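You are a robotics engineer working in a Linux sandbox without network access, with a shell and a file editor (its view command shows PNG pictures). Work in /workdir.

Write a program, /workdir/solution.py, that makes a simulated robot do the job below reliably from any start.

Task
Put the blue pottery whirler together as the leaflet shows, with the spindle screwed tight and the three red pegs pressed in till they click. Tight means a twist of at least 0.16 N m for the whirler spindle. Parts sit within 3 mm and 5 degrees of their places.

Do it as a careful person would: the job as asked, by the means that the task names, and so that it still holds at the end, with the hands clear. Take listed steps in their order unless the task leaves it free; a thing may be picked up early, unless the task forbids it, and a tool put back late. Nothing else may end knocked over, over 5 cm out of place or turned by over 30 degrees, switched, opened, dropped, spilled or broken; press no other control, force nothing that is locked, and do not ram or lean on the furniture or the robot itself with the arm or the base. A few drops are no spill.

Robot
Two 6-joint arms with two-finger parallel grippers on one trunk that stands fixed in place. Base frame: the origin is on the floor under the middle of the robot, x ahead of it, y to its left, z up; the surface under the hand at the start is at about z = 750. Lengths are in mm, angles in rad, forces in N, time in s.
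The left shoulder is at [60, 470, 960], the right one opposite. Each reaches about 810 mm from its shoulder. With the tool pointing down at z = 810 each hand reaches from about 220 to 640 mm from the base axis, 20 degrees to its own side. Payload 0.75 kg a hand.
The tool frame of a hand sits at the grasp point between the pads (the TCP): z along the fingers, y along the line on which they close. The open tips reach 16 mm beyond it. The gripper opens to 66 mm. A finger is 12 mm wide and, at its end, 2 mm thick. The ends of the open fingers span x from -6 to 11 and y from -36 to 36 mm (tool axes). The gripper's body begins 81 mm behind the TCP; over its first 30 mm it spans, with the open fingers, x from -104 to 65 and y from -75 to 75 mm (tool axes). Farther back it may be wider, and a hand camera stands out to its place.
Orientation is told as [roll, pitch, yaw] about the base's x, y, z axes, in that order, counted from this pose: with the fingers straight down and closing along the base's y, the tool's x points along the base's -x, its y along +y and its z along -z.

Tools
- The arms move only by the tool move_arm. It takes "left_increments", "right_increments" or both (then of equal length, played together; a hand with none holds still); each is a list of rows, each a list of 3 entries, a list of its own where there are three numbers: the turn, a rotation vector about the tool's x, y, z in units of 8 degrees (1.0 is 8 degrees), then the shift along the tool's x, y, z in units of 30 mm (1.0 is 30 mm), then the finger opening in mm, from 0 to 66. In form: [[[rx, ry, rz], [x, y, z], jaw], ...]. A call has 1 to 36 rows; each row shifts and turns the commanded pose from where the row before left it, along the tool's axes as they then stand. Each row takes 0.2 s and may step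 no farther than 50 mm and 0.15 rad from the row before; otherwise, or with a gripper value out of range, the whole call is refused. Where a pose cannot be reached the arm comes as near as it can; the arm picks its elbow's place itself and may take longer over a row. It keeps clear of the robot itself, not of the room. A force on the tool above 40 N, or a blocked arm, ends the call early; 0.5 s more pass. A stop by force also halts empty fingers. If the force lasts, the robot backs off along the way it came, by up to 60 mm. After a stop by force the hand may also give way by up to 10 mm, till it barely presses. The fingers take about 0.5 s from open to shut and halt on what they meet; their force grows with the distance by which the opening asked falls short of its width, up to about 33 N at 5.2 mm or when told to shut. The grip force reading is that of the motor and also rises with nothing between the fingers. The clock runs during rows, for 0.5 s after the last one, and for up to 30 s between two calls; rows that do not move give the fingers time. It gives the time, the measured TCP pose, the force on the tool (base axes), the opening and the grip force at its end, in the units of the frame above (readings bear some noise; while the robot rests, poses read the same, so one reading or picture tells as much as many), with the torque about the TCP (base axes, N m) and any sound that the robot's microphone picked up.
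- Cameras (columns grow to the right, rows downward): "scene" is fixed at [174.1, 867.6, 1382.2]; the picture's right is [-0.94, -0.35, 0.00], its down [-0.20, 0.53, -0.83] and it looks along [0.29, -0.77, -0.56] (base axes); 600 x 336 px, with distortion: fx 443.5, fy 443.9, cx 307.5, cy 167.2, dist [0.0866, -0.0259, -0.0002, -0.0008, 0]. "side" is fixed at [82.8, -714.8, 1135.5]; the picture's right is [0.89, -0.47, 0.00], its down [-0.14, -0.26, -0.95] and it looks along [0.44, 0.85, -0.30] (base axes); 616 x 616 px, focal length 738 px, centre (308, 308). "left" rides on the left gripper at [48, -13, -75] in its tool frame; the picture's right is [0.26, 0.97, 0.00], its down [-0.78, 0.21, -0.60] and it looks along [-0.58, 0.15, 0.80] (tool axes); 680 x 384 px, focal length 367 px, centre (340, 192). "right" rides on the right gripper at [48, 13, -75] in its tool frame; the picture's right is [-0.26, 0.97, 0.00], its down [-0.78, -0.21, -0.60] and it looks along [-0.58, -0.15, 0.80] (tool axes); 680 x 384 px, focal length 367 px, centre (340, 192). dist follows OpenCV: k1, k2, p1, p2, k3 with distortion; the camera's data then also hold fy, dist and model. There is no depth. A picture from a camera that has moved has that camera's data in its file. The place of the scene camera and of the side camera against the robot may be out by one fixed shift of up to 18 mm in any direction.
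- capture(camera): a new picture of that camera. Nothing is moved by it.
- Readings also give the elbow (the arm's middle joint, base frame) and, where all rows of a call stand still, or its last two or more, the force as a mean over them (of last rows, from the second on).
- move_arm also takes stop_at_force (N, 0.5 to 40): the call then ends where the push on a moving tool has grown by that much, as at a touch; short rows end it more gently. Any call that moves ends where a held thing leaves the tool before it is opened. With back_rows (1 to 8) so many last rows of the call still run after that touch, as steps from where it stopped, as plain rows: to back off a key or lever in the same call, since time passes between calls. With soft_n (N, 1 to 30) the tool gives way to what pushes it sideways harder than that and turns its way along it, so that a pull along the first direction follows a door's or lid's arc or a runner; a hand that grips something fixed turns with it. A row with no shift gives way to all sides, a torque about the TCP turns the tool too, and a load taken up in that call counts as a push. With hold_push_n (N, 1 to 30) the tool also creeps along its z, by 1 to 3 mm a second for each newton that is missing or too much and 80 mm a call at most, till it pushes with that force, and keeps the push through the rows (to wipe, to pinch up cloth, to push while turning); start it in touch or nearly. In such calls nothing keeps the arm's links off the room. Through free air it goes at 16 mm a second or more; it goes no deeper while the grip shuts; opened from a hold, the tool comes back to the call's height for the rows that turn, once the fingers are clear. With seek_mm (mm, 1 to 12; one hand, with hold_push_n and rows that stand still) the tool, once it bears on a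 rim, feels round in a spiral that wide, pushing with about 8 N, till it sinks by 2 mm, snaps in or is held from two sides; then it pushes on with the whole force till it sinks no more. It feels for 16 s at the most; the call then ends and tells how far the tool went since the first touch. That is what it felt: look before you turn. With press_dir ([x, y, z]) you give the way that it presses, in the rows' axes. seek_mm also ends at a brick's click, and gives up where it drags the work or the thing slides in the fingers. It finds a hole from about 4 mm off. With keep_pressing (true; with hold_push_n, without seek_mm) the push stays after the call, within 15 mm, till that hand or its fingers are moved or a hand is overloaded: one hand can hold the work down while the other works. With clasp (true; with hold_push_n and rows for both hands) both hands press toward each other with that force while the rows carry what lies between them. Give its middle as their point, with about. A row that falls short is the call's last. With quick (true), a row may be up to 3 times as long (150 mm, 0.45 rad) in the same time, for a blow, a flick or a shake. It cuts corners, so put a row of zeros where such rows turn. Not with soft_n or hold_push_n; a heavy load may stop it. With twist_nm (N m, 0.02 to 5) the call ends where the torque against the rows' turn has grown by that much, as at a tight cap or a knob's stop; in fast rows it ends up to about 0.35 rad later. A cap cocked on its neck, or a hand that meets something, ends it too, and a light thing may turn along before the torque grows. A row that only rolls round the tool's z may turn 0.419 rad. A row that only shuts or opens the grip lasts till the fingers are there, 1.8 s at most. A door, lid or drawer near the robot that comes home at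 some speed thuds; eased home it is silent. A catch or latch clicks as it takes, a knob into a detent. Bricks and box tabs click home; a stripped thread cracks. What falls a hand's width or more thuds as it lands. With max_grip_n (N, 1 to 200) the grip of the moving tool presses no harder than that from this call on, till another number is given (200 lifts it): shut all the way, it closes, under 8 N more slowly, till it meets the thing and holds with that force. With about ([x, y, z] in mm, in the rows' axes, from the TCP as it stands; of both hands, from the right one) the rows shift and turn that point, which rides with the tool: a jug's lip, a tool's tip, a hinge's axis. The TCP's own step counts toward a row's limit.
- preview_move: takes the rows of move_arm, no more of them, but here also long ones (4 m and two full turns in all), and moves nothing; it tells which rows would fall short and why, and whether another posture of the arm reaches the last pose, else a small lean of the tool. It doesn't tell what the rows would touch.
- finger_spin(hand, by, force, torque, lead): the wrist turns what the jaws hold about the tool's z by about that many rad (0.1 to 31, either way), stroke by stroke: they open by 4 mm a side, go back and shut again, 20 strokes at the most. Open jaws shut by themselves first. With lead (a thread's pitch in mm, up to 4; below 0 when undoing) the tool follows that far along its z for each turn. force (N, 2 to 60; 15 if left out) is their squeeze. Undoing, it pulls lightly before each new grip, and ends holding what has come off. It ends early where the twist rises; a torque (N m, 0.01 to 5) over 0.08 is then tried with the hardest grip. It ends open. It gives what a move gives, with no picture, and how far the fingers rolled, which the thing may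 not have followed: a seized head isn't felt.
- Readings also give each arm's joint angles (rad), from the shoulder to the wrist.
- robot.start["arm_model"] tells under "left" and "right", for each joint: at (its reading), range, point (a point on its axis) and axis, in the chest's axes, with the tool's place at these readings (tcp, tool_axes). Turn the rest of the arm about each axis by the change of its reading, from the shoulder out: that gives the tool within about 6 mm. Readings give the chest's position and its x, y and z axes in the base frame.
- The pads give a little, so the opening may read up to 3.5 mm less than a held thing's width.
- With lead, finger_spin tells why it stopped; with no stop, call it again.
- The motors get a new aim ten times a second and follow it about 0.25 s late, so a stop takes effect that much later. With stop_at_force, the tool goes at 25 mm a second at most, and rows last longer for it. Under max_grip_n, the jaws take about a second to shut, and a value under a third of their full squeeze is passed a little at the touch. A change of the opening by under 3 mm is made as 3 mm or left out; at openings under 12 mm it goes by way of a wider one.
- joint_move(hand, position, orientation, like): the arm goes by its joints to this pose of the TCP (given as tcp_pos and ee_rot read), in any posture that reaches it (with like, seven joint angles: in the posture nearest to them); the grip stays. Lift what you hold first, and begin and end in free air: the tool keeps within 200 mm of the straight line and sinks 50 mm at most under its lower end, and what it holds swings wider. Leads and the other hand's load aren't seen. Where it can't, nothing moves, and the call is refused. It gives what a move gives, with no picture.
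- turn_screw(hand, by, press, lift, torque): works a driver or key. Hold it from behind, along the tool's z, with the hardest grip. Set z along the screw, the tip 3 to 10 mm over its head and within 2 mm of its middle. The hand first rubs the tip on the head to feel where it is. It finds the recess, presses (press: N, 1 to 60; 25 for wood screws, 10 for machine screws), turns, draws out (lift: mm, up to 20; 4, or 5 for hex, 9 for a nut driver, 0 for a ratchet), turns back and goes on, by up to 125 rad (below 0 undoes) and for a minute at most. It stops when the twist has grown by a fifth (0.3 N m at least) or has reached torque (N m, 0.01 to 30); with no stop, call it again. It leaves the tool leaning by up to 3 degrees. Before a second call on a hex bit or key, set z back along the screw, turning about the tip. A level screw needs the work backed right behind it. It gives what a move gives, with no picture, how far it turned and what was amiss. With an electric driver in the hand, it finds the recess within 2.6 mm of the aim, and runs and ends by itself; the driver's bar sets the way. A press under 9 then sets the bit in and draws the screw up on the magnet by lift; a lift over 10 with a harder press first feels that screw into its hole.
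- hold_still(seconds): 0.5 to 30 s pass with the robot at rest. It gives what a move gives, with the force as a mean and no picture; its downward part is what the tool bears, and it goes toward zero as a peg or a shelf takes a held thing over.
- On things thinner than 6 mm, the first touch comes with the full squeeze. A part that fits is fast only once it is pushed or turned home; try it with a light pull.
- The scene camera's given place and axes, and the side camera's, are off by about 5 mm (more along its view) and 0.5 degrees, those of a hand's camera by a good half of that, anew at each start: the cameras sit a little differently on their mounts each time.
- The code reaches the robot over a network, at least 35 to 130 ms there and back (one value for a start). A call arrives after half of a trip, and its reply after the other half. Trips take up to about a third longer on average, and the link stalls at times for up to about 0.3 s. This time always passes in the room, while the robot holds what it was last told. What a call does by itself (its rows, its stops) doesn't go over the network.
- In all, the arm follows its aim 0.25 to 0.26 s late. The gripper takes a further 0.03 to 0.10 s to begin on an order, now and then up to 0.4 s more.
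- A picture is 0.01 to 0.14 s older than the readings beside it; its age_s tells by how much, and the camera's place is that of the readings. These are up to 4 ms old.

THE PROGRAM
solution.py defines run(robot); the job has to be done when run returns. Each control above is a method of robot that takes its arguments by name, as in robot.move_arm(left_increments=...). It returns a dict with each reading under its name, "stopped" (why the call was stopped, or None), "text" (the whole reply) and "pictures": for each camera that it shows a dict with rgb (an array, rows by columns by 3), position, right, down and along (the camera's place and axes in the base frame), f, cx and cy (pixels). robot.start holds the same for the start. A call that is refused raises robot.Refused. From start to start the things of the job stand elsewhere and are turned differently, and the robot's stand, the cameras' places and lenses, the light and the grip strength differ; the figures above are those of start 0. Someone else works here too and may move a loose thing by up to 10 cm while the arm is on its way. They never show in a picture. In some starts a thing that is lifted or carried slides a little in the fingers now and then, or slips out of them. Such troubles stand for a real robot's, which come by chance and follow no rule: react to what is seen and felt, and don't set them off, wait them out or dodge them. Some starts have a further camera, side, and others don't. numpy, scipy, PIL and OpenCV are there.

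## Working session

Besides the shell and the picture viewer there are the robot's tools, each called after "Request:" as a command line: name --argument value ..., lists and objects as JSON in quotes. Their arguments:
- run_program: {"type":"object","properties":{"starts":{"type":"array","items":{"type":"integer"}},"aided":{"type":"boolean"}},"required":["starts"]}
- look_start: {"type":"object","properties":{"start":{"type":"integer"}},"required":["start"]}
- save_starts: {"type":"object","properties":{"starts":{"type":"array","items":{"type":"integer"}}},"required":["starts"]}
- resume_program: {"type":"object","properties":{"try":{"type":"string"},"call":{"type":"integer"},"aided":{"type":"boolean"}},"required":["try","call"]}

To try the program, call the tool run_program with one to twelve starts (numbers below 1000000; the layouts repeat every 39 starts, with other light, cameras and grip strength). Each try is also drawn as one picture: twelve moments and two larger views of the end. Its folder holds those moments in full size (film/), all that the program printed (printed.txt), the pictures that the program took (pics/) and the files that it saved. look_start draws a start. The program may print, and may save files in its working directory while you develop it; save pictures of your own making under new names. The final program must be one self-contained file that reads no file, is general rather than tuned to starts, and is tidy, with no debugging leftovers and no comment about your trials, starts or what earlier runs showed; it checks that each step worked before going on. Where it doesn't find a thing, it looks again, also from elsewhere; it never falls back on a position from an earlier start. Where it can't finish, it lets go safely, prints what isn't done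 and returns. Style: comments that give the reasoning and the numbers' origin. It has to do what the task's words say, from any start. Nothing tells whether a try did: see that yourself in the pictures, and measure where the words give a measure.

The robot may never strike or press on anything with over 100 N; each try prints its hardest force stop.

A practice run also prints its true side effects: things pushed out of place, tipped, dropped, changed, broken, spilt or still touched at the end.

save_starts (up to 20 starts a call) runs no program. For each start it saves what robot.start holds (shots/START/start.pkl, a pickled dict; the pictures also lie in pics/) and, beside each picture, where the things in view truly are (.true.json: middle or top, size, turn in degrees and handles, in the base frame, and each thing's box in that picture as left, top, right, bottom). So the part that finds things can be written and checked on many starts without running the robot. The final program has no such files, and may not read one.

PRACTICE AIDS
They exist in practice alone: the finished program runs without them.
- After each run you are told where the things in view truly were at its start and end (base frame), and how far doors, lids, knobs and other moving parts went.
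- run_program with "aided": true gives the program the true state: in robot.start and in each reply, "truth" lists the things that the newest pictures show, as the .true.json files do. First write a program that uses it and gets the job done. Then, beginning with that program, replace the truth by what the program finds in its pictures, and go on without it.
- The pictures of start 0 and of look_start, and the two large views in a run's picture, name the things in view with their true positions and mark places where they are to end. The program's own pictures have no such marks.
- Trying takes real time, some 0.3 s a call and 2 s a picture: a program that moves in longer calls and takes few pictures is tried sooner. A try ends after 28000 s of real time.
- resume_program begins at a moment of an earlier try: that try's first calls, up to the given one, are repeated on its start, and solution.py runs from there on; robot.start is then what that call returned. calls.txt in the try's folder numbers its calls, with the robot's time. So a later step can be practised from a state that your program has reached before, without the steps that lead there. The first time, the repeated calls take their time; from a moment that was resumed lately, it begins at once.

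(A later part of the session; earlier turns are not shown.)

```bash
cd /workdir && cat src/p5* src/p7*
```

```text
# ---------------------------------------------------------------- arm control

# Measured on the joints: friction holds each one still until its aim is
# DEADBAND away, gravity draws it SAG off its aim, and each new aim lands JITTER
# off at random.
DEADBAND = np.array([5, 12.8, 6.5, 4, 2, 8]) / 1000
SAG = np.array([0, 10, 16, 0, 0, 0]) / 1000
JITTER = 0.003
STIFFNESS = np.array([150, 265, 215, 50, 95, 15]) * 1000.0  # N mm per rad: motor torque against lag.


class Arm(Chain):
    """Drives one arm along joint paths, making up for friction and sag."""

    def __init__(self, robot, name):
        super().__init__(name)
        self.robot, self.name = robot, name
        self.jaw, self.sag, self.deadband = OPEN, SAG, DEADBAND
        self.other = None
        self.clicked = False  # Whether a click has been heard since the last grip.
        self.load = self.hold = None  # What the fingers hold (its pose in the tool's frame), and how.
        self.wood = np.array([0.42, 0.13])  # The table's tints in this camera, till they are measured.
        self.read(robot.start)
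        self.aim, self.adrift = self.q.copy(), True

    def read(self, reply):
        told = shift(reply[self.name + '_tcp_pos'])
        told[:3, :3] = Rotation.from_euler('xyz', reply[self.name + '_ee_rot']).as_matrix()
        self.q = self.untold(told @ FINGERS_DOWN)
        self.width = reply[self.name + '_width']
        self.force, self.twist = np.array(reply[self.name + '_contact_force']), reply[self.name + '_torque'][2]
        self.reply = reply

    def report(self, reply):
        """A resting arm creeps too, so each reply is read for both."""
        self.read(reply)
        self.other.read(reply)
        self.clicked |= any(sound in str(reply.get('heard')) for sound in ('click', 'snap'))

    @property
    def pose(self):
        return self.tool(self.q)

    def rows(self, poses):
        """move_arm rows that lead through these commanded poses."""
        steps = between(np.eye(4), inv(poses[:-1]) @ poses[1:])
        return [[(step[3:] / (8 * DEG)).tolist(), (step[:3] / 30).tolist(), float(self.jaw)] for step in steps]

    def play(self, aims, **options):
        """Send joint aims as rows; tells whether all of them ran."""
        rows = self.rows(self.told(np.array([self.aim, *aims])))
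        for first in range(0, len(rows), 36):
            self.report(self.robot.move_arm(**{self.name + '_increments': rows[first:first + 36]}, **options))
            if self.reply['stopped']:
                self.aim, self.adrift = self.q.copy(), True  # A stop leaves the command about where the arm is.
                return False
        self.aim = np.array(aims[-1])
        return True

    def anchor(self):
        """Rows are only steps from the robot's command, which is about a degree off
        the readings at the start and after a stop. joint_move sets it exactly."""
        self.adrift, told = False, self.told(self.q - SAG)
        orientation = Rotation.from_matrix((told @ inv(FINGERS_DOWN))[:3, :3]).as_euler('xyz')
        self.report(self.robot.joint_move(hand=self.name, position=spot(told).tolist(), orientation=orientation.tolist(),
                                          like=self.reply[self.name + '_joint angles']))
        self.aim, self.sag = self.untold(told), SAG

    def paced(self, start, end, pace):
        """Aims from start to end, at most pace mm and pace / 330 rad apart."""
        fine = self.told(np.linspace(start, end, 20))
        steps = between(fine[:-1], fine[1:])
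        effort = 19 * max(norm(steps[:, :3], axis=1).max(), 330 * norm(steps[:, 3:], axis=1).max()) / pace
        if effort < 3:
            return list(np.linspace(start, end, int(effort) + 2)[1:])
        speeds = np.r_[0.4, np.ones(int(effort)), 0.5, 0.2]  # Ease in and out, so nothing swings.
        return list(start + np.outer(np.cumsum(speeds) / speeds.sum(), end - start))

    def go(self, path, pace, free=True, bend=0.0):
        """Go through these postures (free: touching nothing)."""
        aims, here, aim = [], self.q, self.aim
        for goal in path:
            # A moving joint's aim leads by the deadband; a resting one's sits in its middle.
            way = np.sign(goal - here) * (np.abs(goal - here) > 0.001)
            lead = way * self.deadband - self.sag + bend
            aims += self.paced(aim, goal + lead, pace)
            here, aim = goal, goal + lead
        before = self.q
        if not self.play(aims):
            raise Trouble(self.reply['stopped'])
        if free:
            # What a joint has fallen short by tells its sag and friction in this posture.
            short = np.clip(goal - self.q, -0.012, 0.012)
            stuck = np.abs(self.q - before) < 0.001
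            short = np.where(stuck, way * np.maximum(np.abs(short), 0.004), short)
            self.sag = np.clip(self.sag - 0.38 * short, -0.06, 0.06)
            self.deadband = np.clip(self.deadband + 0.15 * short * way, 0.6 * DEADBAND, 1.7 * DEADBAND)

    def levers(self, point):
        """For each joint, how a point of the tool shifts and turns per rad."""
        return between(self.pose @ shift(point), self.tool(self.q + 1e-4 * np.eye(6)) @ shift(point)) / 1e-4

    def settle(self, goal, point=(0, 0, 0), within=0.7, tries=10, height=1.0, free=True):
        """Inch on till a point of the tool is where goal has it; gives what is left of the way.

        Each joint that is moved adds its jitter, so only those are moved that gain more than
        they risk. A degree of turn counts as half a millimetre, a millimetre of height as height.
        """
        scale, tip = np.diag([1, 1, height] + [0.5 / DEG] * 3), shift(point)
        for attempt in range(tries + 1):
            miss = between(self.pose @ tip, goal @ tip) @ scale
            # Toward the end, one more step is less and less likely to do better.
            if norm(miss) < within * (1 + 2 * (attempt / tries) ** 2) or attempt == tries:
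                return miss
            levers, choices = (self.levers(point) @ scale).T, []
            for chosen in grid(*[(0, 1)] * 6)[1:]:
                steps = np.linalg.lstsq(levers * chosen, miss, rcond=0.02)[0]
                risk = (chosen * (JITTER * norm(levers, axis=0)) ** 2).sum()
                choices.append((norm(miss - levers @ steps) ** 2 + 0.4 * risk, steps))
            self.go([self.q + min(choices, key=lambda choice: choice[0])[1]], 15, free)

    def steer(self, point, step, force):
        """Shift a point of the tool a little by the shoulder, whose jitter is nearly vertical, and the smooth wrist."""
        levers = self.levers(point)[:, :3].T * [0, 1, 0, 1, 1, 0]
        self.go([self.q + np.linalg.pinv(levers, 0.05) @ step], 4, False, self.bend(force, point))

    def grip(self, jaw, rows=3, **options):
        """Set the fingers and give them time."""
        self.jaw = jaw
        return self.play([self.aim] * rows, **options)

    def bend(self, force, point):
        """How far beyond the joints their aims must lie for a point of the tool to push with this force."""
        return self.levers(point)[:, :3] @ force / STIFFNESS

    def roll(self, goal, step, **options):
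        """Turn the wrist's last joint alone to this aim; tells whether it ran unstopped."""
        aims = np.tile(self.aim, (int(abs(goal - self.aim[5]) / step) + 1, 1))
        aims[:, 5] = np.linspace(self.aim[5], goal, len(aims) + 1)[1:]
        return self.play(aims, **options)


# ------------------------------------------------------------ planning grips

class Hold:
    """One way to pinch a part, given in the part's frame; it may be spun about the part's axis.

    The pinched point is at height on that axis, and the tool is tilted about the
    line of the pinch. thickness lies between the pads, each finger stays gap off
    it on the way there, and the tips reach depth beyond that point, which lies aside
    from the pads' middle. Where room is short, the hand comes in off centre (slide)
    or across (skew), and the closing fingers bring the part round.
    """

    def __init__(self, thickness, gap, depth, height, tilt, slide=0.0, skew=0.0, cost=0.0, lengthwise=0, aside=0.0):
        self.thickness, self.pad = thickness, np.array([PAD_X + aside, 0, FINGERTIP - depth])
        self.jaw = thickness + 2 * gap + 0.4 * abs(skew)
        self.cost = cost + 0.25 * abs(slide) + 0.05 * abs(skew)
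        pinch = turn(X, np.pi / 2 * lengthwise) @ FINGERS_DOWN @ turn(Y, tilt * DEG) @ shift(-self.pad)
        self.tool = shift(height * Z) @ pinch
        self.entry = shift(height * Z) @ turn(X, skew * DEG) @ shift(slide * Y) @ pinch

    def suits(self, shape):
        """Whether the fingers miss the rest of the part, on the way in and when shut."""
        way = self.entry @ shift(np.outer([0, -8, -16, -24], Z))
        fingers = [carry(way[:, None], both_fingers(FINGER, self.jaw)), carry(self.tool, both_fingers(FINGER, self.thickness + 4))]
        return min(shape.distance(points).min() for points in fingers) > 0.9


def both_ways(*sizes):
    return np.unique(np.r_[sizes, np.negative(sizes)])


def pin_holds(thickness, gap, depth, heights, cost=0.0):
    """Spindle and pegs lie flat and end upright, so a tool tilted by about 45 degrees to their
    axis is equally far from the vertical at both ends of the way. Larger tilts serve to
    lay them down elsewhere."""
    plain = grid(heights, both_ways(42, 46, 50, 55, 60, 66, 78, 90, 104, 118, 132), [0], [0])
    tilts = both_ways(46, 60, 75, 90, 105, 120, 134)
    awkward = np.r_[grid(heights, tilts, both_ways(gap - 2), [0]), grid(heights[:1], tilts, [0], both_ways(18, 36))]
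    return [Hold(thickness, gap, depth, *way, cost + 0.02 * abs(way[0] - heights[0])) for way in np.r_[plain, awkward]]


def ring_holds(height):
    """On its post a ring is pinched deep; on the table there is room for the very tips only.

    The camera looks 37 degrees off the tool's axis, and places a ring best from straight above.
    """
    return [Hold(38, 7, depth, height, tilt, cost=cost + 0.8 * np.sin((tilt + 37) * DEG) ** 2)
            for depth, cost in ((height + 1.5, 0), (1.7, 1)) for tilt in both_ways(0, 8, 16, 24, 32, 40, 46)]


HOLDS = {
    # The spindle is held by its shaft or across the corners of its hexagon.
    SPINDLE: [hold for hold in pin_holds(16, 8, 4.5, [4, 14, 24]) + pin_holds(34.6, 6, 5, [-20], 1.0) if hold.suits(SPINDLE)],
    PEG: pin_holds(16, 7, 3.2, [5, 11]) + [Hold(42, 6, 3.5, 0, 0, cost=0.5, lengthwise=way) for way in (-1, 1)],
    WASHER: ring_holds(3.5),
    BALL_RING: ring_holds(4.0),
    # The spokes leave room for 8 mm of fingertip beside the hub. Of a well tilted one, only the corner fits in.
    HEAD: [Hold(42, 10, 7.5, HEAD_TOP, tilt) for tilt in both_ways(0, 4, 8)]
    + [Hold(42, 10, 6, HEAD_TOP, tilt, cost=1.5) for tilt in both_ways(15, 22, 28)]
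    + [Hold(42, 10, 4.3, HEAD_TOP, tilt, cost=3, aside=-tilt / 20) for tilt in both_ways(36, 43, 50)],
    FOOT: [Hold(48, 8, 4, 37, tilt) for tilt in both_ways(0, 10, 20, 30, 40, 50)],
}
LAST_LOOK = shift([14, 0, -70])  # From here, in the frame of a grip, the part shows whole.
DETOUR = 2.5  # The cost of laying a part down and taking it anew, on the scale of effort.


def effort(arm, tools, jaws, things, askew=0.4):
    """How awkward tool poses are (inf: impossible), with the ways back along the tool and straight up."""
    costs = np.full(tools.shape[:-2], np.inf)
    # Fingers that close askew to the table would scrape it with one tip.
    chosen = (tools[..., 2, 2] < -0.3) & (np.abs(tools[..., 2, 1]) < askew)
    tools, jaws = tools[chosen], np.broadcast_to(jaws, chosen.shape)[chosen]
    if len(tools):
        q = arm.solve(np.array([tools, tools @ shift(-20 * Z), shift(55 * Z) @ tools, tools @ LAST_LOOK]))
        leeway, room = arm.leeway(q).min(0), Room(things)
        least = np.where((leeway > 0) & (np.abs(q - q[0]).max((0, 2)) < 0.7), 7.0, 0.0)
        for postures, opening, reserve in zip(q, (jaws, jaws, jaws, np.full(len(jaws), OPEN)), (0, 0, 3, 3)):
            good = least > 0.6
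            if good.any():
                least[good] = np.minimum(least[good], room.clearance(arm, postures[good], opening[good]) - reserve)
        # Hand and things are placed to about 2 mm each, so less than 4 of room is a gamble.
        cost = 0.12 * (7 - least) + 0.45 * np.maximum(4 - least, 0)
        # A nearly stretched arm lands millimetres off its aims.
        cost += 3 * np.maximum(0.25 - leeway, 0) + 12 * np.maximum(LOWEST[2] + 0.1 - q[:2, :, 2].min(0), 0)
        cost += 3 * np.abs(tools[:, 2, 1]) + 0.15 * np.abs(q[0, :, 3]) + 1.3 * (np.pi - lean(tools)) ** 2
        for shunned in arm.shunned:
            cost += 1.5 * np.exp(-((between(shunned, tools) / np.repeat([10, 0.3], 3)) ** 2).sum(1))
        costs[chosen] = np.where(least > 0.6, cost, np.inf)
    return costs


def best_spins(arm, count, poses, grips, jaws, things, askew=0.4):
    """For each pose of a part and each grip: the least effort, and which of count spins about its axis gives it."""
    spins = turn(Z, around(count))
    costs = effort(arm, poses[:, None, None] @ spins @ np.array(grips)[:, None], np.array(jaws)[:, None], things, askew)
    return costs.min(2), spins[costs.argmin(2)]


def free_places(arms, things, shape, count=20):
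    """Poses in which a part could lie free on the table or the board, first those that both hands reach best."""
    room, poses = Room(things), shape.poses(around(12) if shape in (PEG, SPINDLE) else [0.0])[::len(shape.rests)]
    # The table is a rectangle that begins 390 or more in front of the leaflet, so what lies
    # between the things on it is table too.
    sides = np.concatenate([carry(thing.pose, thing.shape.skin)[:, 1] for thing in things])
    places = grid(room.of(LEAFLET)[0].pose[0, 3] + np.arange(shape.radius - 385, -70, 14),
                  np.arange(sides.min() + shape.radius, sides.max() - shape.radius, 14), [TABLE])
    for board in room.of(BOARD) if shape is not HEAD else []:
        places = np.r_[places, carry(board.pose, grid(spread(120 - shape.radius, 20), [59 - shape.radius], [BOARD_TOP]))]
    poses = shift(places)[:, None] @ poses
    # The room round each pose is taken at the height of the part's top, clear of what it lies on.
    outlines = carry(poses, shape.skin[::4])
    outlines[..., 2] = np.maximum(outlines[..., 2], places[:, 2, None, None] + 14)
    gaps = room.distance(outlines, table=False).min(2) * (room.distance(places + 110 * Z, table=False) > 20)[:, None]
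    reach = np.max([apart(places, spot(arm.shoulder)) for arm in arms], 0)
    chosen = []
    for k in np.argsort(reach - 5 * np.minimum(gaps, 30).mean(1)):
        if len(chosen) < count and gaps[k].max() > 12 and (apart(places[k], places[chosen]) > 45).all():
            chosen.append(k)
    return poses[chosen][gaps[chosen] > 12]


def plan(arms, thing, places, now, later):
    """How to get a part to one of places: arm, hold, its spin, and where to lay the part down first (or None).

    now are the things round it at present, later those when its turn comes.
    """
    def costs(arm, poses, holds, things, grip='tool', askew=0.4):
        grips, jaws = zip(*[(getattr(hold, grip), hold.jaw) for hold in holds])
        return best_spins(arm, 6 if thing.shape is HEAD else 72, poses, grips, jaws, things, askew)

    holds, options = np.array(HOLDS[thing.shape]), []
    own = np.array([hold.cost for hold in holds])
    plain = np.array([np.array_equal(hold.tool, hold.entry) for hold in holds])
    # Holds that differ only in how the hand comes in are alike at the place.
    _, first, alike = np.unique([hold.tool.round(3) for hold in holds], True, True, axis=0)
    alike = alike.ravel()
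    puts = {arm: costs(arm, places, holds[first], later)[0].min(0)[alike] + own for arm in arms}
    for arm in arms:
        usable = np.flatnonzero(np.isfinite(puts[arm]))
        if len(usable):
            (take,), (spins,) = costs(arm, thing.pose[None], holds[usable], later, 'entry')
            k = (take + puts[arm][usable]).argmin()
            options.append((take[k] + puts[arm][usable[k]], arm, holds[usable[k]], spins[k], None))
    if not any(option[0] < 2 + DETOUR for option in options):
        rests = free_places(arms, set(now + later), thing.shape)
        onward = np.full(len(rests), 12.0)  # Even without a way on from there, another place is a gain.
        for arm in arms if len(rests) else []:
            few = np.argsort(puts[arm] + 9 * ~plain)[:6]
            onward = np.minimum(onward, (costs(arm, rests, holds[few], later, askew=0.01)[0] + puts[arm][few]).min(1))
        onward += spot(rests)[:, 2] > TABLE + BOARD_TOP + 4  # From the board a part may roll off.
        for arm in arms if len(rests) else []:
            (take,), (spins,) = costs(arm, thing.pose[None], holds, now, 'entry')
            order = np.argsort(take + own)[:np.isfinite(take).sum()]
            few = order[np.sort(np.unique(alike[order], return_index=True)[1])[:12]]
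            if not len(few):
                continue
            totals = (take + own)[few] + costs(arm, rests, holds[few], now, askew=0.01)[0] + onward[:, None] + DETOUR
            where, k = np.unravel_index(totals.argmin(), totals.shape)
            options.append((totals.min(), arm, holds[few[k]], spins[few[k]], rests[where]))
    total, *best = min(options, key=lambda option: option[0], default=[np.inf])
    TRACE('plan', thing, total, *best)
    if np.isinf(total):
        raise Hemmed(thing, 'cannot be gripped as it seems to lie')
    return best
```

```bash
cd /workdir && cat src/p6*
```

```text
# ------------------------------------------- looking: calibration and search

WORK_AREA = 220, 300  # The parts are laid out up to this far in x and y from a point just right of the foot.


def area(step, *heights):
    """Places all over the stretch that the hands can reach, on the table or this high over it."""
    return grid(np.arange(200, 760, step), np.arange(-400, 580, step), TABLE + np.array(heights or [0]))


def ray(pixel):
    """A pixel's direction in a hand camera's frame."""
    return unit(np.r_[np.array(pixel) - (340, 192), 367.4])


def resting(shape):
    """How well a part's pose is known from the top it rests on, before a fit; the spindle lies at a slant."""
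    return doubt({PEG: [10, 10, 1.5, 0.7, 0.7, 15], SPINDLE: [10, 10, 1.5, 5, 5, 15]}.get(shape, [10, 10, 0.7, 0.5, 0.5, 15]))


class Eyes:
    """Moves the hands about to look: calibrates the arms and finds the parts."""

    def __init__(self, robot):
        self.robot, self.room = robot, Room(unknown=HEAD_TOP + 10, wall=540.0)
        self.left, self.right = self.arms = Arm(robot, 'left'), Arm(robot, 'right')
        self.left.other, self.right.other = self.right, self.left
        self.views = [View(robot.start['pictures'][arm.name], arm) for arm in self.arms]
        self.optics = self.views[0]  # Both cameras are built alike, so any view tells what another would show.
        self.foot, self.work_area = None, area(10).mean(0)
        self.chance = np.random.default_rng(0)

    def travel(self, arm, goal):
        """Take the arm to a posture; the other one waits out of the way."""
        for mover, target in ((arm.other, PARKED), (arm, goal)):
            if np.abs(mover.q - target).max() > (0.06 if mover is not arm else 0.001):
                if mover.adrift and not mover.load and self.room.clearance(mover, mover.q[None], mover.width)[0] > 15:
                    mover.anchor()
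                route = self.room.route(mover, target)
                if route is None:
                    raise Trouble(f'no free way for the {mover.name} hand')
                mover.go(*route)

    def look(self, arm):
        view = View(self.robot.capture(camera=arm.name)['pictures'][arm.name], arm)
        self.views = self.views[-30:] + [view]
        return view

    def stands(self, arm, target, distances, steepest=90, flattest=40, count=1500):
        """Random postures in which the target shows between the open fingertips."""
        pick = self.chance.uniform
        aim = ray((340, 125))
        cameras = (shift(target) @ turn(Z, pick(-np.pi, np.pi, count))
                   @ turn(Y, (90 - pick(flattest, steepest, count)) * DEG) @ shift(np.outer(pick(*distances, count), Z))
                   @ turn(Z, pick(-np.pi, np.pi, count)) @ FINGERS_DOWN @ turn(np.cross(aim, Z)))
        q = arm.solve(cameras @ inv(arm.lens()))
        return q[arm.leeway(q) > 0.03]

    def go_to_best(self, arm, postures, costs, margin=20.0):
        """Go to the cheapest of the postures that is clear and can be got to; an empty hand opens there."""
        order = np.argsort(costs)[:400]
        for first in range(0, len(order), 40):
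            batch = postures[order[first:first + 40]]
            for goal in batch[self.room.clearance(arm, batch, OPEN, arm.load) > margin][:4]:
                if self.room.route(arm, goal) is not None:
                    self.travel(arm, goal)
                    if arm.jaw != OPEN and not arm.load:
                        arm.grip(OPEN)
                    return True
        return False

    # The fingertips give each camera's place on its hand, and the foot, seen from
    # several sides, gives the joints' zeros: in truth it stays where it is.

    def see_fingers(self, arm, view):
        """The middle of the open fingertips in the camera's frame."""
        view.free[:] = 1
        guess = best_poses([view], OpenFingers, view.tool[None], grid(*[spread(12, 2)] * 3), 1.5, 1)[0][1]
        fit = Fit(OpenFingers, guess, [view], doubt([5, 5, 5, 0.3, 0.3, 0.3]), 2)
        if fit.match < 0.5:
            return None
        arm.error[6:9] += (spot(view.tool) - spot(fit.pose)) @ view.tool[:3, :3]
        return carry(inv(view.camera) @ fit.pose, FINGERTIP * Z[None])[0]

    def see_foot(self, view):
        """The foot's fit in a view whose place may still be centimetres off, or None."""
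        loose = doubt([30, 30, 30, 5, 5, 0.1])
        fits = [Fit(FOOT, pose, [view], loose, 6)
                for height in (-20, -7, 7, 20) for _, pose in scan([view], [view.free], FOOT, area(6, height), 6)[:1]]
        fits = [fit for fit in fits if fit.match > 0.4 and fit.tint > 0.45 and fit.visible > 0.45]
        if not fits:
            return None
        # The dome's outline fits nearly as well at other tilts, so those are tried too.
        best = max(fits, key=lambda fit: fit.match * fit.visible ** 0.3)
        fits = [Fit(FOOT, nudge(best.pose, np.r_[0, 0, 0, tilt]), [view], loose, 4) for tilt in circle(3 * DEG, 0, 4)]
        best = max(fits + [best], key=lambda fit: fit.match)
        return best if best.match > 0.68 else None

    def adjust(self, tips, sightings):
        """Least squares for both arms' errors and the foot's place; gives the covariance and each sighting's misfit."""
        size = len(ERROR_SIZES)
        scales = np.r_[ERROR_SIZES, ERROR_SIZES, 100, 100]
        owners, q, seen, weights = (np.array(column) for column in zip(*sightings))

        def misfits(state):
            values, rows, feet = state * scales, [state[:-2]], seen.copy()
            for arm, error in zip(self.arms, (values[:size], values[size:-2])):
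                if tips[arm] is not None:
                    rows.append((carry(arm.lens(error), tips[arm][None])[0] - FINGERTIP * Z) / 0.35)
                if arm in owners:
                    feet[owners == arm] = arm.camera(q[owners == arm], error) @ seen[owners == arm]
            off = np.c_[spot(feet) - np.r_[values[-2:], TABLE], -feet[:, 1, 2], feet[:, 0, 2]]
            return np.concatenate(rows + [(weights @ off[..., None]).ravel()])

        state = np.r_[self.left.error, self.right.error, self.foot.middle[:2]] / scales
        for _ in range(5):
            misfit = misfits(state)
            slopes = np.array([misfits(state + 1e-4 * step) - misfit for step in np.eye(len(state))]).T / 1e-4
            trust = 1 / (1 + (misfit / 4) ** 2)  # A poor sighting must not drag the rest along.
            covariance = inv(slopes.T @ (slopes * trust[:, None]) + 1e-6 * np.eye(len(state)))
            state -= covariance @ slopes.T @ (trust * misfit)
        values = state * scales
        self.left.error, self.right.error = values[:size], values[size:-2]
        self.foot.pose = shift(np.r_[values[-2:], TABLE])
        return covariance * np.outer(scales, scales), norm(misfit[-5 * len(q):].reshape(-1, 5), axis=1)

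    def telling_stands(self, arm, covariance):
        """Postures to see the foot from, and how little each would tell about this arm."""
        size = len(ERROR_SIZES)
        own = np.r_[np.arange(size) + (size if arm is self.right else 0), -2, -1]
        q = self.stands(arm, self.foot.middle, (215, 400), flattest=28, count=5000)[:500]
        seen = inv(arm.camera(q)) @ self.foot.pose
        slopes = [between(self.foot.pose, arm.camera(q, arm.error + 1e-3 * step) @ seen) / 1e-3 / step.sum()
                  for step in np.diag(ERROR_SIZES)]
        slopes = np.stack(slopes + [np.tile(-axis, (len(q), 1)) for axis in np.eye(6)[:2]], 2)
        noise = np.outer(norm(spot(seen), axis=1) / 250, [0.4, 0.4, 0.6, 0.3 * DEG, 0.3 * DEG])
        slopes = slopes[:, :5] / noise[..., None]
        gain = np.linalg.slogdet(np.eye(5) + slopes @ covariance[np.ix_(own, own)] @ slopes.transpose(0, 2, 1))[1]
        return q, 0.15 * np.abs(q - arm.q).max(1) - gain

    def calibrate(self):
        self.learn_wood()
        tips = {arm: self.see_fingers(arm, view) for arm, view in zip(self.arms, self.views)}
        for _ in range(3):
            self.learn_wood()
            self.find_foot()
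            if self.sight_foot(tips):
                return self.learn_wood()
            # Sightings that keep disagreeing mean that the foot was moved meanwhile.
            self.views = [self.look(arm) for arm in self.arms]
            for arm in self.arms:
                arm.error = np.r_[np.zeros(6), arm.error[6:9], np.zeros(9)]
        raise Trouble('the arms could not be calibrated on the foot')

    def sight_foot(self, tips, wanted=8):
        """Gather sightings till each arm has enough that agree; tells whether it has."""
        sightings, covariance = [], np.diag(np.r_[ERROR_SIZES, ERROR_SIZES, 30, 30] ** 2)
        for _ in range(3 * wanted + 2):
            counts = {arm: sum(sighting[0] is arm for sighting in sightings) for arm in self.arms}
            arm = self.right if counts[self.right] < wanted else self.left
            if counts[arm] >= wanted:
                return True
            # At first the hand may be 30 mm from where it seems to be.
            if not self.go_to_best(arm, *self.telling_stands(arm, covariance), margin=45 if counts[arm] < 2 else 22):
                break
            view = self.look(arm)
            fit = self.see_foot(view)
            if fit:
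                sightings.append((arm, view.q, inv(view.camera) @ fit.pose, self.weights(fit, view)))
                covariance, misfits = self.adjust(tips, sightings)
                TRACE('calib', arm, fit, misfits.max())
                if counts[arm] >= 4 and misfits.max() > 7:  # Five errors of size 1 make about 2.2.
                    del sightings[misfits.argmax()]
                    covariance, _ = self.adjust(tips, sightings)
        return False

    @staticmethod
    def weights(fit, view):
        """What turns a sighting's errors in place and tilt into independent ones of size 1."""
        # Edges are good to about half a pixel; the joints' readings to 0.15 mm and 0.05 degrees.
        covariance = inv(fit.knowledge / 0.5 ** 2 + doubt([30, 30, 30, 5, 5, 0.1]))[:5, :5]
        sight = spot(fit.pose) - view.eye
        covariance[:3, :3] += (0.15 ** 2 + (0.05 * DEG * norm(sight)) ** 2) * np.eye(3) + np.outer(sight, sight) / 1e6
        covariance[3:, 3:] += (0.15 * DEG) ** 2 * np.eye(2)
        return inv(np.linalg.cholesky(covariance))

    def learn_wood(self):
        """Bring the views up to date, and take the table's colour in each camera from them."""
        for view in self.views:
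            view.place()
        for arm in self.arms:
            tints = np.hstack([view.wood() for view in self.views if view.arm is arm])
            if tints.shape[1] > 50:
                arm.wood = np.median(tints, 1)

    def find_foot(self):
        """The foot roughly, from the newest pictures or else from further ones."""
        self.room.things, self.room.wall = [], 540.0
        views = self.views
        for _ in range(14):
            fits = [fit for fit in map(self.see_foot, views) if fit]
            if fits:
                place = spot(max(fits, key=lambda fit: fit.match * fit.visible).pose)
                self.foot = Thing(FOOT, shift(np.r_[place[:2], TABLE]))
                # The leaflet cannot stand nearer than the foot's far rim.
                self.room.things, self.room.wall, self.work_area = [self.foot], place[0] + 80, place - 40 * Y
                return
            views = [self.explore(self.views, area(10), self.work_area)]
        raise Trouble('the foot is nowhere to be seen')

    def explore(self, views, wanted, centre):
        """Take the picture that shows most of those wanted places which the views have not, first near centre."""
        def shown(camera, mask):
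            # A place counts only if a part on it would show whole, from near and steep enough.
            local = carry(inv(camera), wanted + 10 * Z)
            inland = cv2.distanceTransform(np.pad(mask[1:-1, 1:-1], 1), cv2.DIST_L2, 3)
            room = self.optics.look_up(inland, self.optics.pixels(local)) * local[..., 2] / self.optics.focal
            distance = norm(local, axis=-1)
            return np.clip(room / 30, 0, 1) * (distance < 500) * (spot(camera)[..., 2:] - TABLE > 0.6 * distance)

        large = [thing for thing in self.room.things if thing.shape in (FOOT, HEAD, LEAFLET)]
        need = (Room(large).distance(wanted + 20 * Z, table=False) > 0) / (1 + (apart(wanted, centre) / 400) ** 2)
        need *= np.where((np.abs(wanted - self.work_area)[:, :2] < WORK_AREA).all(1), 1, 0.03)
        for view in views:
            bare = view.look_up(view.beside(large), view.project(wanted + 10 * Z))
            need *= 1 - (0.2 + 0.55 * bare) * shown(view.camera, view.free)
        options = []
        for arm in self.arms:
            targets = wanted[self.chance.choice(len(wanted), 2000, p=(need + 1e-9) / (need + 1e-9).sum())]
            q = self.stands(arm, targets, (300, 440), flattest=45, count=2000)[:150]
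            if len(q):
                cameras = arm.camera(q)
                gain = shown(cameras, self.optics.between_fingers(arm)) @ need
                for view in views[-3:]:  # Only views from different sides tell a part's height.
                    gain *= 1 - 0.4 * np.exp(-(norm(spot(cameras) - view.eye, axis=1) / 130) ** 2)
                # A hand that holds something is better left at rest.
                options.append((-gain / (1 + 0.05 * np.abs(q - arm.q).max(1) + 2 * bool(arm.load)), q, arm))
        for costs, q, arm in sorted(options, key=lambda option: option[0].min()):
            if self.go_to_best(arm, q, costs):
                return self.look(arm)
        raise Trouble('no place to look from')

    def find_leaflet(self):
        places = grid(self.foot.middle[0] + np.arange(80, 340, 8), np.arange(-250, 450, 12), [TABLE])
        poses = turn(Z, SHEET.headings) @ LEANING
        for _ in range(4):
            guess = best_poses(self.views, SHEET, poses, places, 7, 1)[0][1]
            fit = Fit(SHEET, guess, self.views, doubt([20, 20, 1, 0.5, 0.5, 5]), 10)
            TRACE('leaflet', fit)
            if fit.match > 0.4 and fit.tint > 0.45:
                self.room.things.append(Thing(LEAFLET, fit.pose))
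                return
            self.explore([], places[places[:, 0] < self.foot.middle[0] + 230][::5], self.foot.middle)
        raise Trouble('the leaflet is nowhere to be seen')

    def search(self, shape, views, places, count):
        """Up to count new parts of this shape that two or more of the views agree on."""
        known = [thing for thing in self.room.things if thing.shape is not BOARD]
        hiding = [] if shape in THICKNESS else known
        masks = [view.beside(hiding) for view in views]
        step, levels, candidates = STEPS[shape], np.unique(places[:, 2]), []
        guesses = []
        for score, guess in scan(views, masks, RIM if shape is HEAD else shape, places, step):
            if score > 0.45 and all(norm((spot(guess) - spot(other)) / [14, 14, 6]) > 1 for other in guesses):
                guesses.append(guess)
        guesses = guesses[:2 + (count + 1) * len(levels)]
        # Which way round a pin lies shows only in the finer search.
        if shape in (PEG, SPINDLE):
            guesses += [guess @ (END_FOR_END if shape is PEG else turn(X, np.pi)) for guess in guesses]
        for guess in guesses:
            body = carry(guess, shape.skin)
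            best = showing_best(views, masks, body, 3)
            if len(best) < 2:
                continue
            # The search is done again, finer, in the views that show just this place.
            headings = shape.headings
            if shape in (PEG, SPINDLE):
                headings = np.arctan2(guess[1, 2], guess[0, 2]) + spread(10, 5) * DEG
            place = np.r_[spot(guess)[:2], levels[np.abs(levels - body[:, 2].min()).argmin()]]
            score, guess = best_poses(best, shape, shape.poses(headings), place + grid(*[spread(3 * step, 2)] * 2, [0]), 1.8, 1)[0]
            fit = Fit(shape, guess, [view.past(hiding) for view in best], resting(shape))
            # The cameras' places are a little off; a part that nearly rests on its top does rest on it.
            off = between(guess, fit.pose)
            rests = abs(off[2]) < 3.2 and abs(lean(fit.pose) - lean(guess)) < 4 * DEG
            thing = Thing(shape, nudge(guess, off * [1, 1, 0, 0, 0, 1]) if rests else fit.pose, fit.match)
            # Someone may have moved it meanwhile, so the newest picture of the place must agree.
            latest = Fit(shape, fit.pose, [max(showing_best(views, masks, body, 8), key=views.index).past(hiding)], resting(shape))
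            TRACE('search', score, fit, len(best), rests, latest)
            if fit.match > 0.42 and score + fit.match > 1.12 and fit.tint > 0.5 and latest.match + latest.tint > 0.8:
                candidates.append((score + fit.worth, thing))
        found = []
        # A part also fits fairly well a little farther along the line of sight, so the best fits go first.
        for _, thing in sorted(candidates, key=lambda candidate: -candidate[0]):
            if all(other.distance(carry(thing.pose, shape.skin)).min() > -4 and norm(other.middle - thing.middle) > 14
                   and (other.shape is not shape or shape not in THICKNESS or apart(other.middle, thing.middle) > 30)
                   for other in known + found):
                found.append(thing)
        return found[:count]

    def search_fallen(self, shape, views, places):
        """The best fit of a part that lies on a known thing, leans or stands on end, its middle near places; or None."""
        known = Room([thing for thing in self.room.things if thing.shape is not LEAFLET])
        # Known parts of its own kind would lend it their colour and edges.
        twins = [thing for thing in known.things if thing.shape is shape or {shape, thing.shape} <= set(THICKNESS)]
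        views = [view.past(twins) for view in views]
        masks, step, fits = [view.free for view in views], STEPS[shape] + 1, []
        gaps = np.minimum(known.distance(places, table=False), places[:, 2] - TABLE)
        places = places[(gaps > 0.35 * (shape.high - shape.low).min()) & (gaps < shape.radius)]
        for _, guess in scan(views, masks, RIM if shape is HEAD else shape, places, step, fallen=True)[:16]:
            best = showing_best(views, masks, carry(guess, shape.skin), 3)
            middle = carry(guess, shape.middle[None])[0]
            if len(best) < 2 or any(norm(thing.middle - middle) < 11 for thing in known.things):
                continue
            spins = turn(Z, {HEAD: HEAD.headings[::2], SPINDLE: around(24)[:4]}.get(shape, [0.0]))
            tilts = turn(np.r_[[0 * Z], circle(7 * DEG, 0, 6)])
            poses = (guess @ shift(shape.middle) @ tilts[:, None] @ spins @ shift(-shape.middle)).reshape(-1, 4, 4)
            _, guess = best_poses(best, shape, poses, grid(*[spread(step, step / 2)] * 3), 1.5, 1)[0]
            fit = Fit(shape, guess, best, doubt([10, 10, 10, 15, 15, 15]))
            body = carry(fit.pose, shape.skin)
            gap = min(known.distance(body, table=False).min(), body[:, 2].min() - TABLE)
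            TRACE('fallen', fit, gap)
            # It has to touch what bears it, and cannot be sunk in it.
            if -4 < gap < 5 and fit.tint > 0.5 and fit.visible > 0.5:
                fits.append(fit)
        return max(fits, key=lambda fit: fit.match, default=None)

    def find_board(self, ring, views):
        """The board's pose, from a ring that sits on one of its posts; or None."""
        poses = (turn(Z, BOARD.headings)[:, None] @ shift(-POSTS)).reshape(-1, 4, 4)
        place = np.r_[spot(ring.pose)[:2], TABLE + POST_TOP]
        views = showing_best(views, [view.free for view in views], place + circle(60, 0, 12), 4)
        scores = np.mean([view.rate(BOARD, poses, place[None], 3)[:, 0] for view in views], 0)
        fits = [Fit(BOARD, shift(place) @ poses[k], views, resting(BOARD), 4) for k in np.argsort(-scores)[:5]]
        fit = max(fits, key=lambda fit: fit.match)
        TRACE('board', scores.max(), fit)
        return fit.pose if fit.match > 0.35 else None

    def survey(self):
        """Look about till every part is found."""
        room = self.room
        if not room.of(LEAFLET):
            self.find_leaflet()
        for attempt in range(10):
            for _ in range(3):
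                self.explore(self.views, area(12), self.work_area)
            # Older pictures are at odds with newer ones if something was moved.
            views = self.views[-9:] if attempt % 3 == 2 else self.views
            for shape, count in PARTS.items():
                heights = [0] if shape not in THICKNESS else [POST_TOP] if attempt < 2 else RING_LEVELS
                if len(room.of(shape)) < count:
                    room.things += self.search(shape, views, area(STEPS[shape], *heights), count - len(room.of(shape)))
            for ring in filter(on_post, room.things):
                pose = None if room.of(BOARD) else self.find_board(ring, views)
                room.things += [] if pose is None else [Thing(BOARD, pose)]
            if room.of(BOARD) and all(len(room.of(shape)) == count for shape, count in PARTS.items()):
                room.unknown = 25.0
                return
        raise Lost('not all parts could be found')

    def look_for(self, shape, heights, near, tall=HEAD_TOP, fallen=False):
        """Look about, round near and then farther, for one more part of this shape; gives its pose and the views."""
        views, unknown, wanted, resting_on = [], self.room.unknown, area(12), area(STEPS[shape], *heights)
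        for board in self.room.of(BOARD) if shape in (PEG, SPINDLE) else []:
            resting_on = np.r_[resting_on, resting_on[board.distance(resting_on + 9 * Z) < 0] + BOARD_TOP * Z]
        self.room.unknown = tall + 10
        try:
            for turn_number, reach in enumerate((125, 125, 125, 220, 400, 900, 900)):
                for _ in range(2 if reach < 300 else 4):
                    views.append(self.explore(views, wanted[apart(wanted, near) < reach], near))
                found = self.search(shape, views, resting_on[apart(resting_on, near) < reach], 1)
                # A part that fits its usual rests badly or not at all may have come to lie aslant.
                if fallen and (found[0].match < 0.6 if found else turn_number):
                    centre, radius, least = ((found[0].middle, 35, found[0].match) if found else
                                             (near, min(reach, 260), 0.62 - 0.03 * turn_number))
                    places = area(STEPS[shape] + 1, *np.arange(4, 150, STEPS[shape] + 1))
                    fit = self.search_fallen(shape, views, places[apart(places, centre) < radius])
                    found = [fit] if fit and fit.match > least else found
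                if found:
                    return found[0].pose, views
        finally:
            self.room.unknown = unknown
        raise Lost(f'the {shape.name} is nowhere to be seen')


def on_post(thing):
    return thing.shape in THICKNESS and abs(spot(thing.pose)[2] - TABLE - POST_TOP) < 3.5 and lean(thing.pose) < 5 * DEG


PARTS = {HEAD: 1, PEG: 3, WASHER: 2, BALL_RING: 1, SPINDLE: 1}
STEPS = {FOOT: 6, HEAD: 5, SPINDLE: 4, PEG: 3, WASHER: 3, BALL_RING: 3}  # The search's grid for each part.
RING_LEVELS = [0, BOARD_TOP, POST_TOP]
```

```bash
cd /workdir && cat src/p8*
```

```text
# ------------------------------------------------------ taking and laying down

ASTRAY = 5.5  # A load that is this far beside where it was aimed has slid off, not in.


class Hands(Eyes):
    """Takes parts up, lowers them onto things and lets them go."""

    def line(self, arm, goal, pace=20.0, **options):
        """Move the tool straight to a pose."""
        start = arm.pose
        step = between(start, goal)
        shares = np.linspace(0, 1, 2 + int(norm(step[:3]) / 28))[1:]
        arm.go(arm.solve(nudge(start, np.outer(shares, step))), pace, **options)

    def besides(self, thing):
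        return [other for other in self.room.things if other is not thing]

    @staticmethod
    def refit(thing, view, reach=8.0, turns=(0.0,), prior=None):
        """Fit a standing or lying part to a new view, near where it was."""
        poses = nudge(thing.pose, np.outer(turns, np.eye(6)[5]))
        offsets = grid(spread(reach, 1.3), spread(reach, 1.3), [0])
        guess = best_poses([view], thing.shape, poses, offsets, 1.2, 1)[0][1]
        return Fit(thing.shape, guess, [view], resting(thing.shape) if prior is None else prior, 2)

    def grasp(self, arm, thing, hold, spin):
        """Look at a part from close by and grip it."""
        arm.jaw = OPEN
        arm.shunned.append(thing.pose @ spin @ hold.entry)  # Till it has worked.
        self.travel(arm, arm.solve(thing.pose @ spin @ hold.entry @ LAST_LOOK))
        turns = spread(12, 6) * DEG if thing.shape in (PEG, SPINDLE, HEAD) else [0.0]
        # Other pegs would lend a peg their colour, and the foot is partly hidden by what is on it.
        view = self.look(arm).past([other for other in self.besides(thing) if other.shape is PEG or thing.shape is FOOT])
        fit = self.refit(thing, view, turns=turns)
        TRACE('before', thing, fit)
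        if thing.shape is PEG and self.refit(Thing(PEG, fit.pose @ END_FOR_END), view, 2).worth > fit.worth:
            raise Missing(thing, 'seems to lie the other way round')
        if fit.match < 0.5 or fit.tint < 0.45:
            raise Missing(thing)
        thing.pose = fit.pose if thing.shape is HEAD else aligned(fit.pose, thing.pose)
        goal = thing.pose @ spin @ hold.entry
        arm.jaw = hold.jaw
        self.line(arm, goal @ shift(-18 * Z))
        miss = arm.settle(goal @ shift(-14 * Z), hold.pad, 1.3)
        TRACE('near', miss[:3])
        self.line(arm, goal @ shift(-1 * Z), 8, free=False)
        miss = arm.settle(goal, hold.pad, 1.3, tries=4, free=False)
        TRACE('at', miss[:3], arm.force)
        if norm(miss[:3]) > 4.5:
            raise Trouble(f'the fingers are held up on their way to the {thing.shape.name}')
        arm.grip(0, 4)
        TRACE('gripped', arm.width, between(arm.pose, goal)[:3], arm.force)
        self.room.things.remove(thing)
        # Where the hand has missed its aim, the part lies off it the other way, except between the pads.
        off = spot(inv(arm.pose) @ goal) * [1, 0, 1]
        arm.load, arm.hold, arm.bare_sag = Thing(thing.shape, shift(off) @ inv(spin @ hold.tool)), hold, arm.sag
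        arm.load.part, arm.clicked = thing, False
        if not self.holds(arm):
            self.let_go(arm, thing.pose)
            raise Missing(thing, 'is not between the fingers')
        arm.shunned.pop()

    def take(self, arm, thing, hold, spin):
        self.grasp(arm, thing, hold, spin)
        self.line(arm, shift(55 * Z) @ arm.pose)
        TRACE('lifted', arm.width, arm.force, arm.sag * 1000)
        self.check_grip(arm)

    @staticmethod
    def holds(arm):
        # The pads give by up to 3.5, and a hexagon may turn from its corners onto its flats.
        return -7 < arm.width - arm.hold.thickness < 3.5

    def check_grip(self, arm):
        if not self.holds(arm):
            raise Trouble(f'the {arm.load.shape.name} has slipped')

    def see_load(self, arm, view):
        """Fit the held part to a view; tells whether it has moved. It can only slide or swing between the pads."""
        load, pad, views = arm.load, arm.hold.pad, [view]
        swings = view.tool @ shift(pad) @ turn(Y, spread(20, 4) * DEG) @ shift(-pad) @ load.pose
        rolls = turn(Z, spread(30, 10) * DEG if load.shape is SPINDLE else [0.0])
        offsets = grid(spread(9, 1), [0], spread(7.5, 1.5)) @ view.tool[:3, :3].T
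        if load.shape is PEG:
            # Seen end on, a peg is easily mixed up with the bosses and pegs behind it, so its red edges count twice.
            alone = view.past(self.room.of(PEG), load=False)
            views = [alone, alone.only('red')]
        pinched = doubt([3, 0.5, 3, 1, 6, 1], view.tool)
        fits = [Fit(load.shape, guess, views, pinched, 1.5)
                for _, guess in best_poses(views, load.shape, (swings[:, None] @ rolls).reshape(-1, 4, 4), offsets, 0.8, 5)]
        # Mostly it sits as before, so a fit that asks for a change has to be the better by that much.
        before = view.tool @ load.pose
        fits.append(Fit(load.shape, before, views, doubt([0.02] * 6), 1.5))
        fit = max(fits, key=lambda fit: fit.worth - norm(between(before, fit.pose) / np.repeat([100, 2], 3)))
        TRACE('load', load, inv(view.tool) @ fit.pose, fit)
        if load.shape is PEG and Fit(PEG, fit.pose @ END_FOR_END, views, pinched, 2.5).worth > fit.worth + 0.05:
            load.pose = load.pose @ END_FOR_END
            raise Trouble('the peg is held the wrong way round')
        if fit.match < 0.45 or (load.shape is PEG and fit.tint < 0.75):
            raise Trouble(f'the {load.shape.name} does not lie in the fingers as it should')
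        load.pose = view.load.pose = inv(view.tool) @ fit.pose
        return norm(spot(fit.pose) - spot(before)) > 2.5 or fit.pose[:3, 2] @ before[:3, 2] < np.cos(4 * DEG)

    def best_put(self, arm, places):
        """The one of places that the load is best put at, spun as suits the hand."""
        count = 3 if arm.load.shape is HEAD else 72
        costs, spins = best_spins(arm, count, places, [inv(arm.load.pose)], [arm.hold.jaw], self.room.things)
        if np.isinf(costs.min(initial=np.inf)):
            raise Trouble(f'no way to put the {arm.load.shape.name} down')
        return places[costs.argmin()] @ spins[costs.argmin(), 0]

    @staticmethod
    def hover(arm, place, point, within):
        """Bring a point of the load to where place has it, or a little over or under."""
        miss = arm.settle(place @ inv(arm.load.pose), carry(arm.load.pose, point[None])[0], within, height=0.35)
        TRACE('hover', miss)

    @staticmethod
    def feel_in(arm, place, point):
        """Lower a point of the load plumb into an opening that it meets at place; gives its offset from there.

        Where the rim holds it up, it feels round in a spiral with a push of a few newtons;
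        about 7 N would swing it in the pads. Under a push the arm slides outward more readily
        than inward, so it starts a millimetre toward its shoulder.
        """
        held, inward = carry(arm.load.pose, point[None]), unit((spot(arm.shoulder) - spot(place)) * [1, 1, 0])

        def offset():
            return (carry(arm.pose, held) - carry(place, point[None]))[0]

        here, plumb, stalls, probes = offset(), inward, 0, 0
        # The spindle comes to rest on its thread, only 2 deep.
        while here[2] > -4.5 and norm(here[:2]) < ASTRAY and stalls < {SPINDLE: 3, PEG: 7}.get(arm.load.shape, 12):
            probe = (0.9 + 0.17 * probes) * carry(turn(Z, 150 * DEG * (stalls - 1)), inward[None])[0] * bool(probes)
            across = (plumb + probe - here) * [1, 1, 0]
            push = (1.5 + 0.15 * stalls) * bool(stalls)
            arm.steer(held[0], across - (1.5 if stalls else 3) * Z, push * (unit(probe) - Z))
            before, here = here, offset()
            if here[2] > before[2] - 0.6:
                stalls, probes = stalls + 1, probes + (here[2] < 3)
            elif probes:
                plumb, probes = here if here[2] < -0.5 else plumb, 0
            TRACE('dip', here, probe[:2], arm.force, arm.width)
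        return here

    def lower(self, arm, place, low, step=4.0):
        """Step the load straight down till it is at low over its place or sinks no more; gives its height."""
        def height():
            return spot(arm.pose @ arm.load.pose)[2] - spot(place)[2]

        stalls = 0
        while height() > low and stalls < 3:
            before = height()
            # A stalled step is repeated a little longer, which pushes a few newtons harder.
            aim = max(before - step, low - 2) - 1.5 * stalls
            self.line(arm, shift(aim * Z) @ place @ inv(arm.load.pose), 10, free=False)
            stalls = stalls + 1 if height() > before - 0.7 else 0
            TRACE('lower', spot(arm.pose @ arm.load.pose) - spot(place), arm.force, arm.width, arm)
        return height()

    def let_go(self, arm, pose):
        """Open the fingers, note the part at pose, and back off along the tool."""
        thing, tool = arm.load.part, arm.pose
        arm.grip(arm.hold.jaw, 4)
        thing.pose, arm.load, arm.sag = pose, None, arm.bare_sag
        self.room.things.append(thing)
        TRACE('released', between(tool, arm.pose)[:3])
        self.line(arm, tool @ shift(-24 * Z), 12)
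        arm.jaw = OPEN
        self.line(arm, tool @ LAST_LOOK)

    def lay_down(self, arm, rests):
        """Lay the load on the table, in the handiest of these poses."""
        on_table = rests[spot(rests)[:, 2] < TABLE + BOARD_TOP]  # From the board a part may roll off.
        # Where the fingertips reach below the part, it has to fall the last bit.
        for choice, fall in ((on_table, 0), (rests, 0), (on_table, 7), (rests, 7)):
            try:
                rest = self.best_put(arm, shift(fall * Z) @ choice)
                break
            except Trouble:
                pass
        else:
            raise Trouble(f'no place to lay the {arm.load.shape.name} down')
        arm.shunned.append(rest @ inv(arm.load.pose))
        self.travel(arm, arm.solve(shift(50 * Z) @ rest @ inv(arm.load.pose)))
        self.line(arm, shift(14 * Z) @ rest @ inv(arm.load.pose))
        self.lower(arm, rest, 0.0, 7)
        arm.shunned.pop()
        off = spot(arm.pose @ arm.load.pose) - spot(rest)
        self.let_go(arm, shift(np.r_[off[:2], -fall]) @ rest)

    def empty(self, arm):
        """Lay down whatever the hand still holds; how that sits in the fingers is no longer sure."""
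        if arm.load:
            self.lay_down(arm, shift(2 * Z) @ free_places(self.arms, self.room.things, arm.load.shape))

    def back_off(self, arm):
        """After trouble, draw a hand back into the open; gives the part that has slipped out of it, if any."""
        arm.grip(arm.jaw, 2)
        gone = None
        if arm.load and (arm.width < 3 or arm.load.shape is FOOT):
            gone, held = arm.load.part, arm.pose @ arm.load.pose
            gone.pose = shift(spot(held) - spot(gone.pose)) @ gone.pose
            arm.load, arm.sag = None, arm.bare_sag
        if not arm.load and arm.jaw == 0:
            arm.grip(min(arm.width + 14, OPEN))
        for _ in range(2):
            if self.room.clearance(arm, arm.q[None], arm.width, arm.load)[0] < 14:
                # A load may be on the shaft or in a hole; empty fingers leave the way they came.
                goal = shift(40 * Z) @ arm.pose if arm.load else arm.pose @ shift(-35 * Z)
                if arm.leeway(arm.solve(goal)) > -0.1:
                    self.line(arm, goal, 12)
        return gone
```

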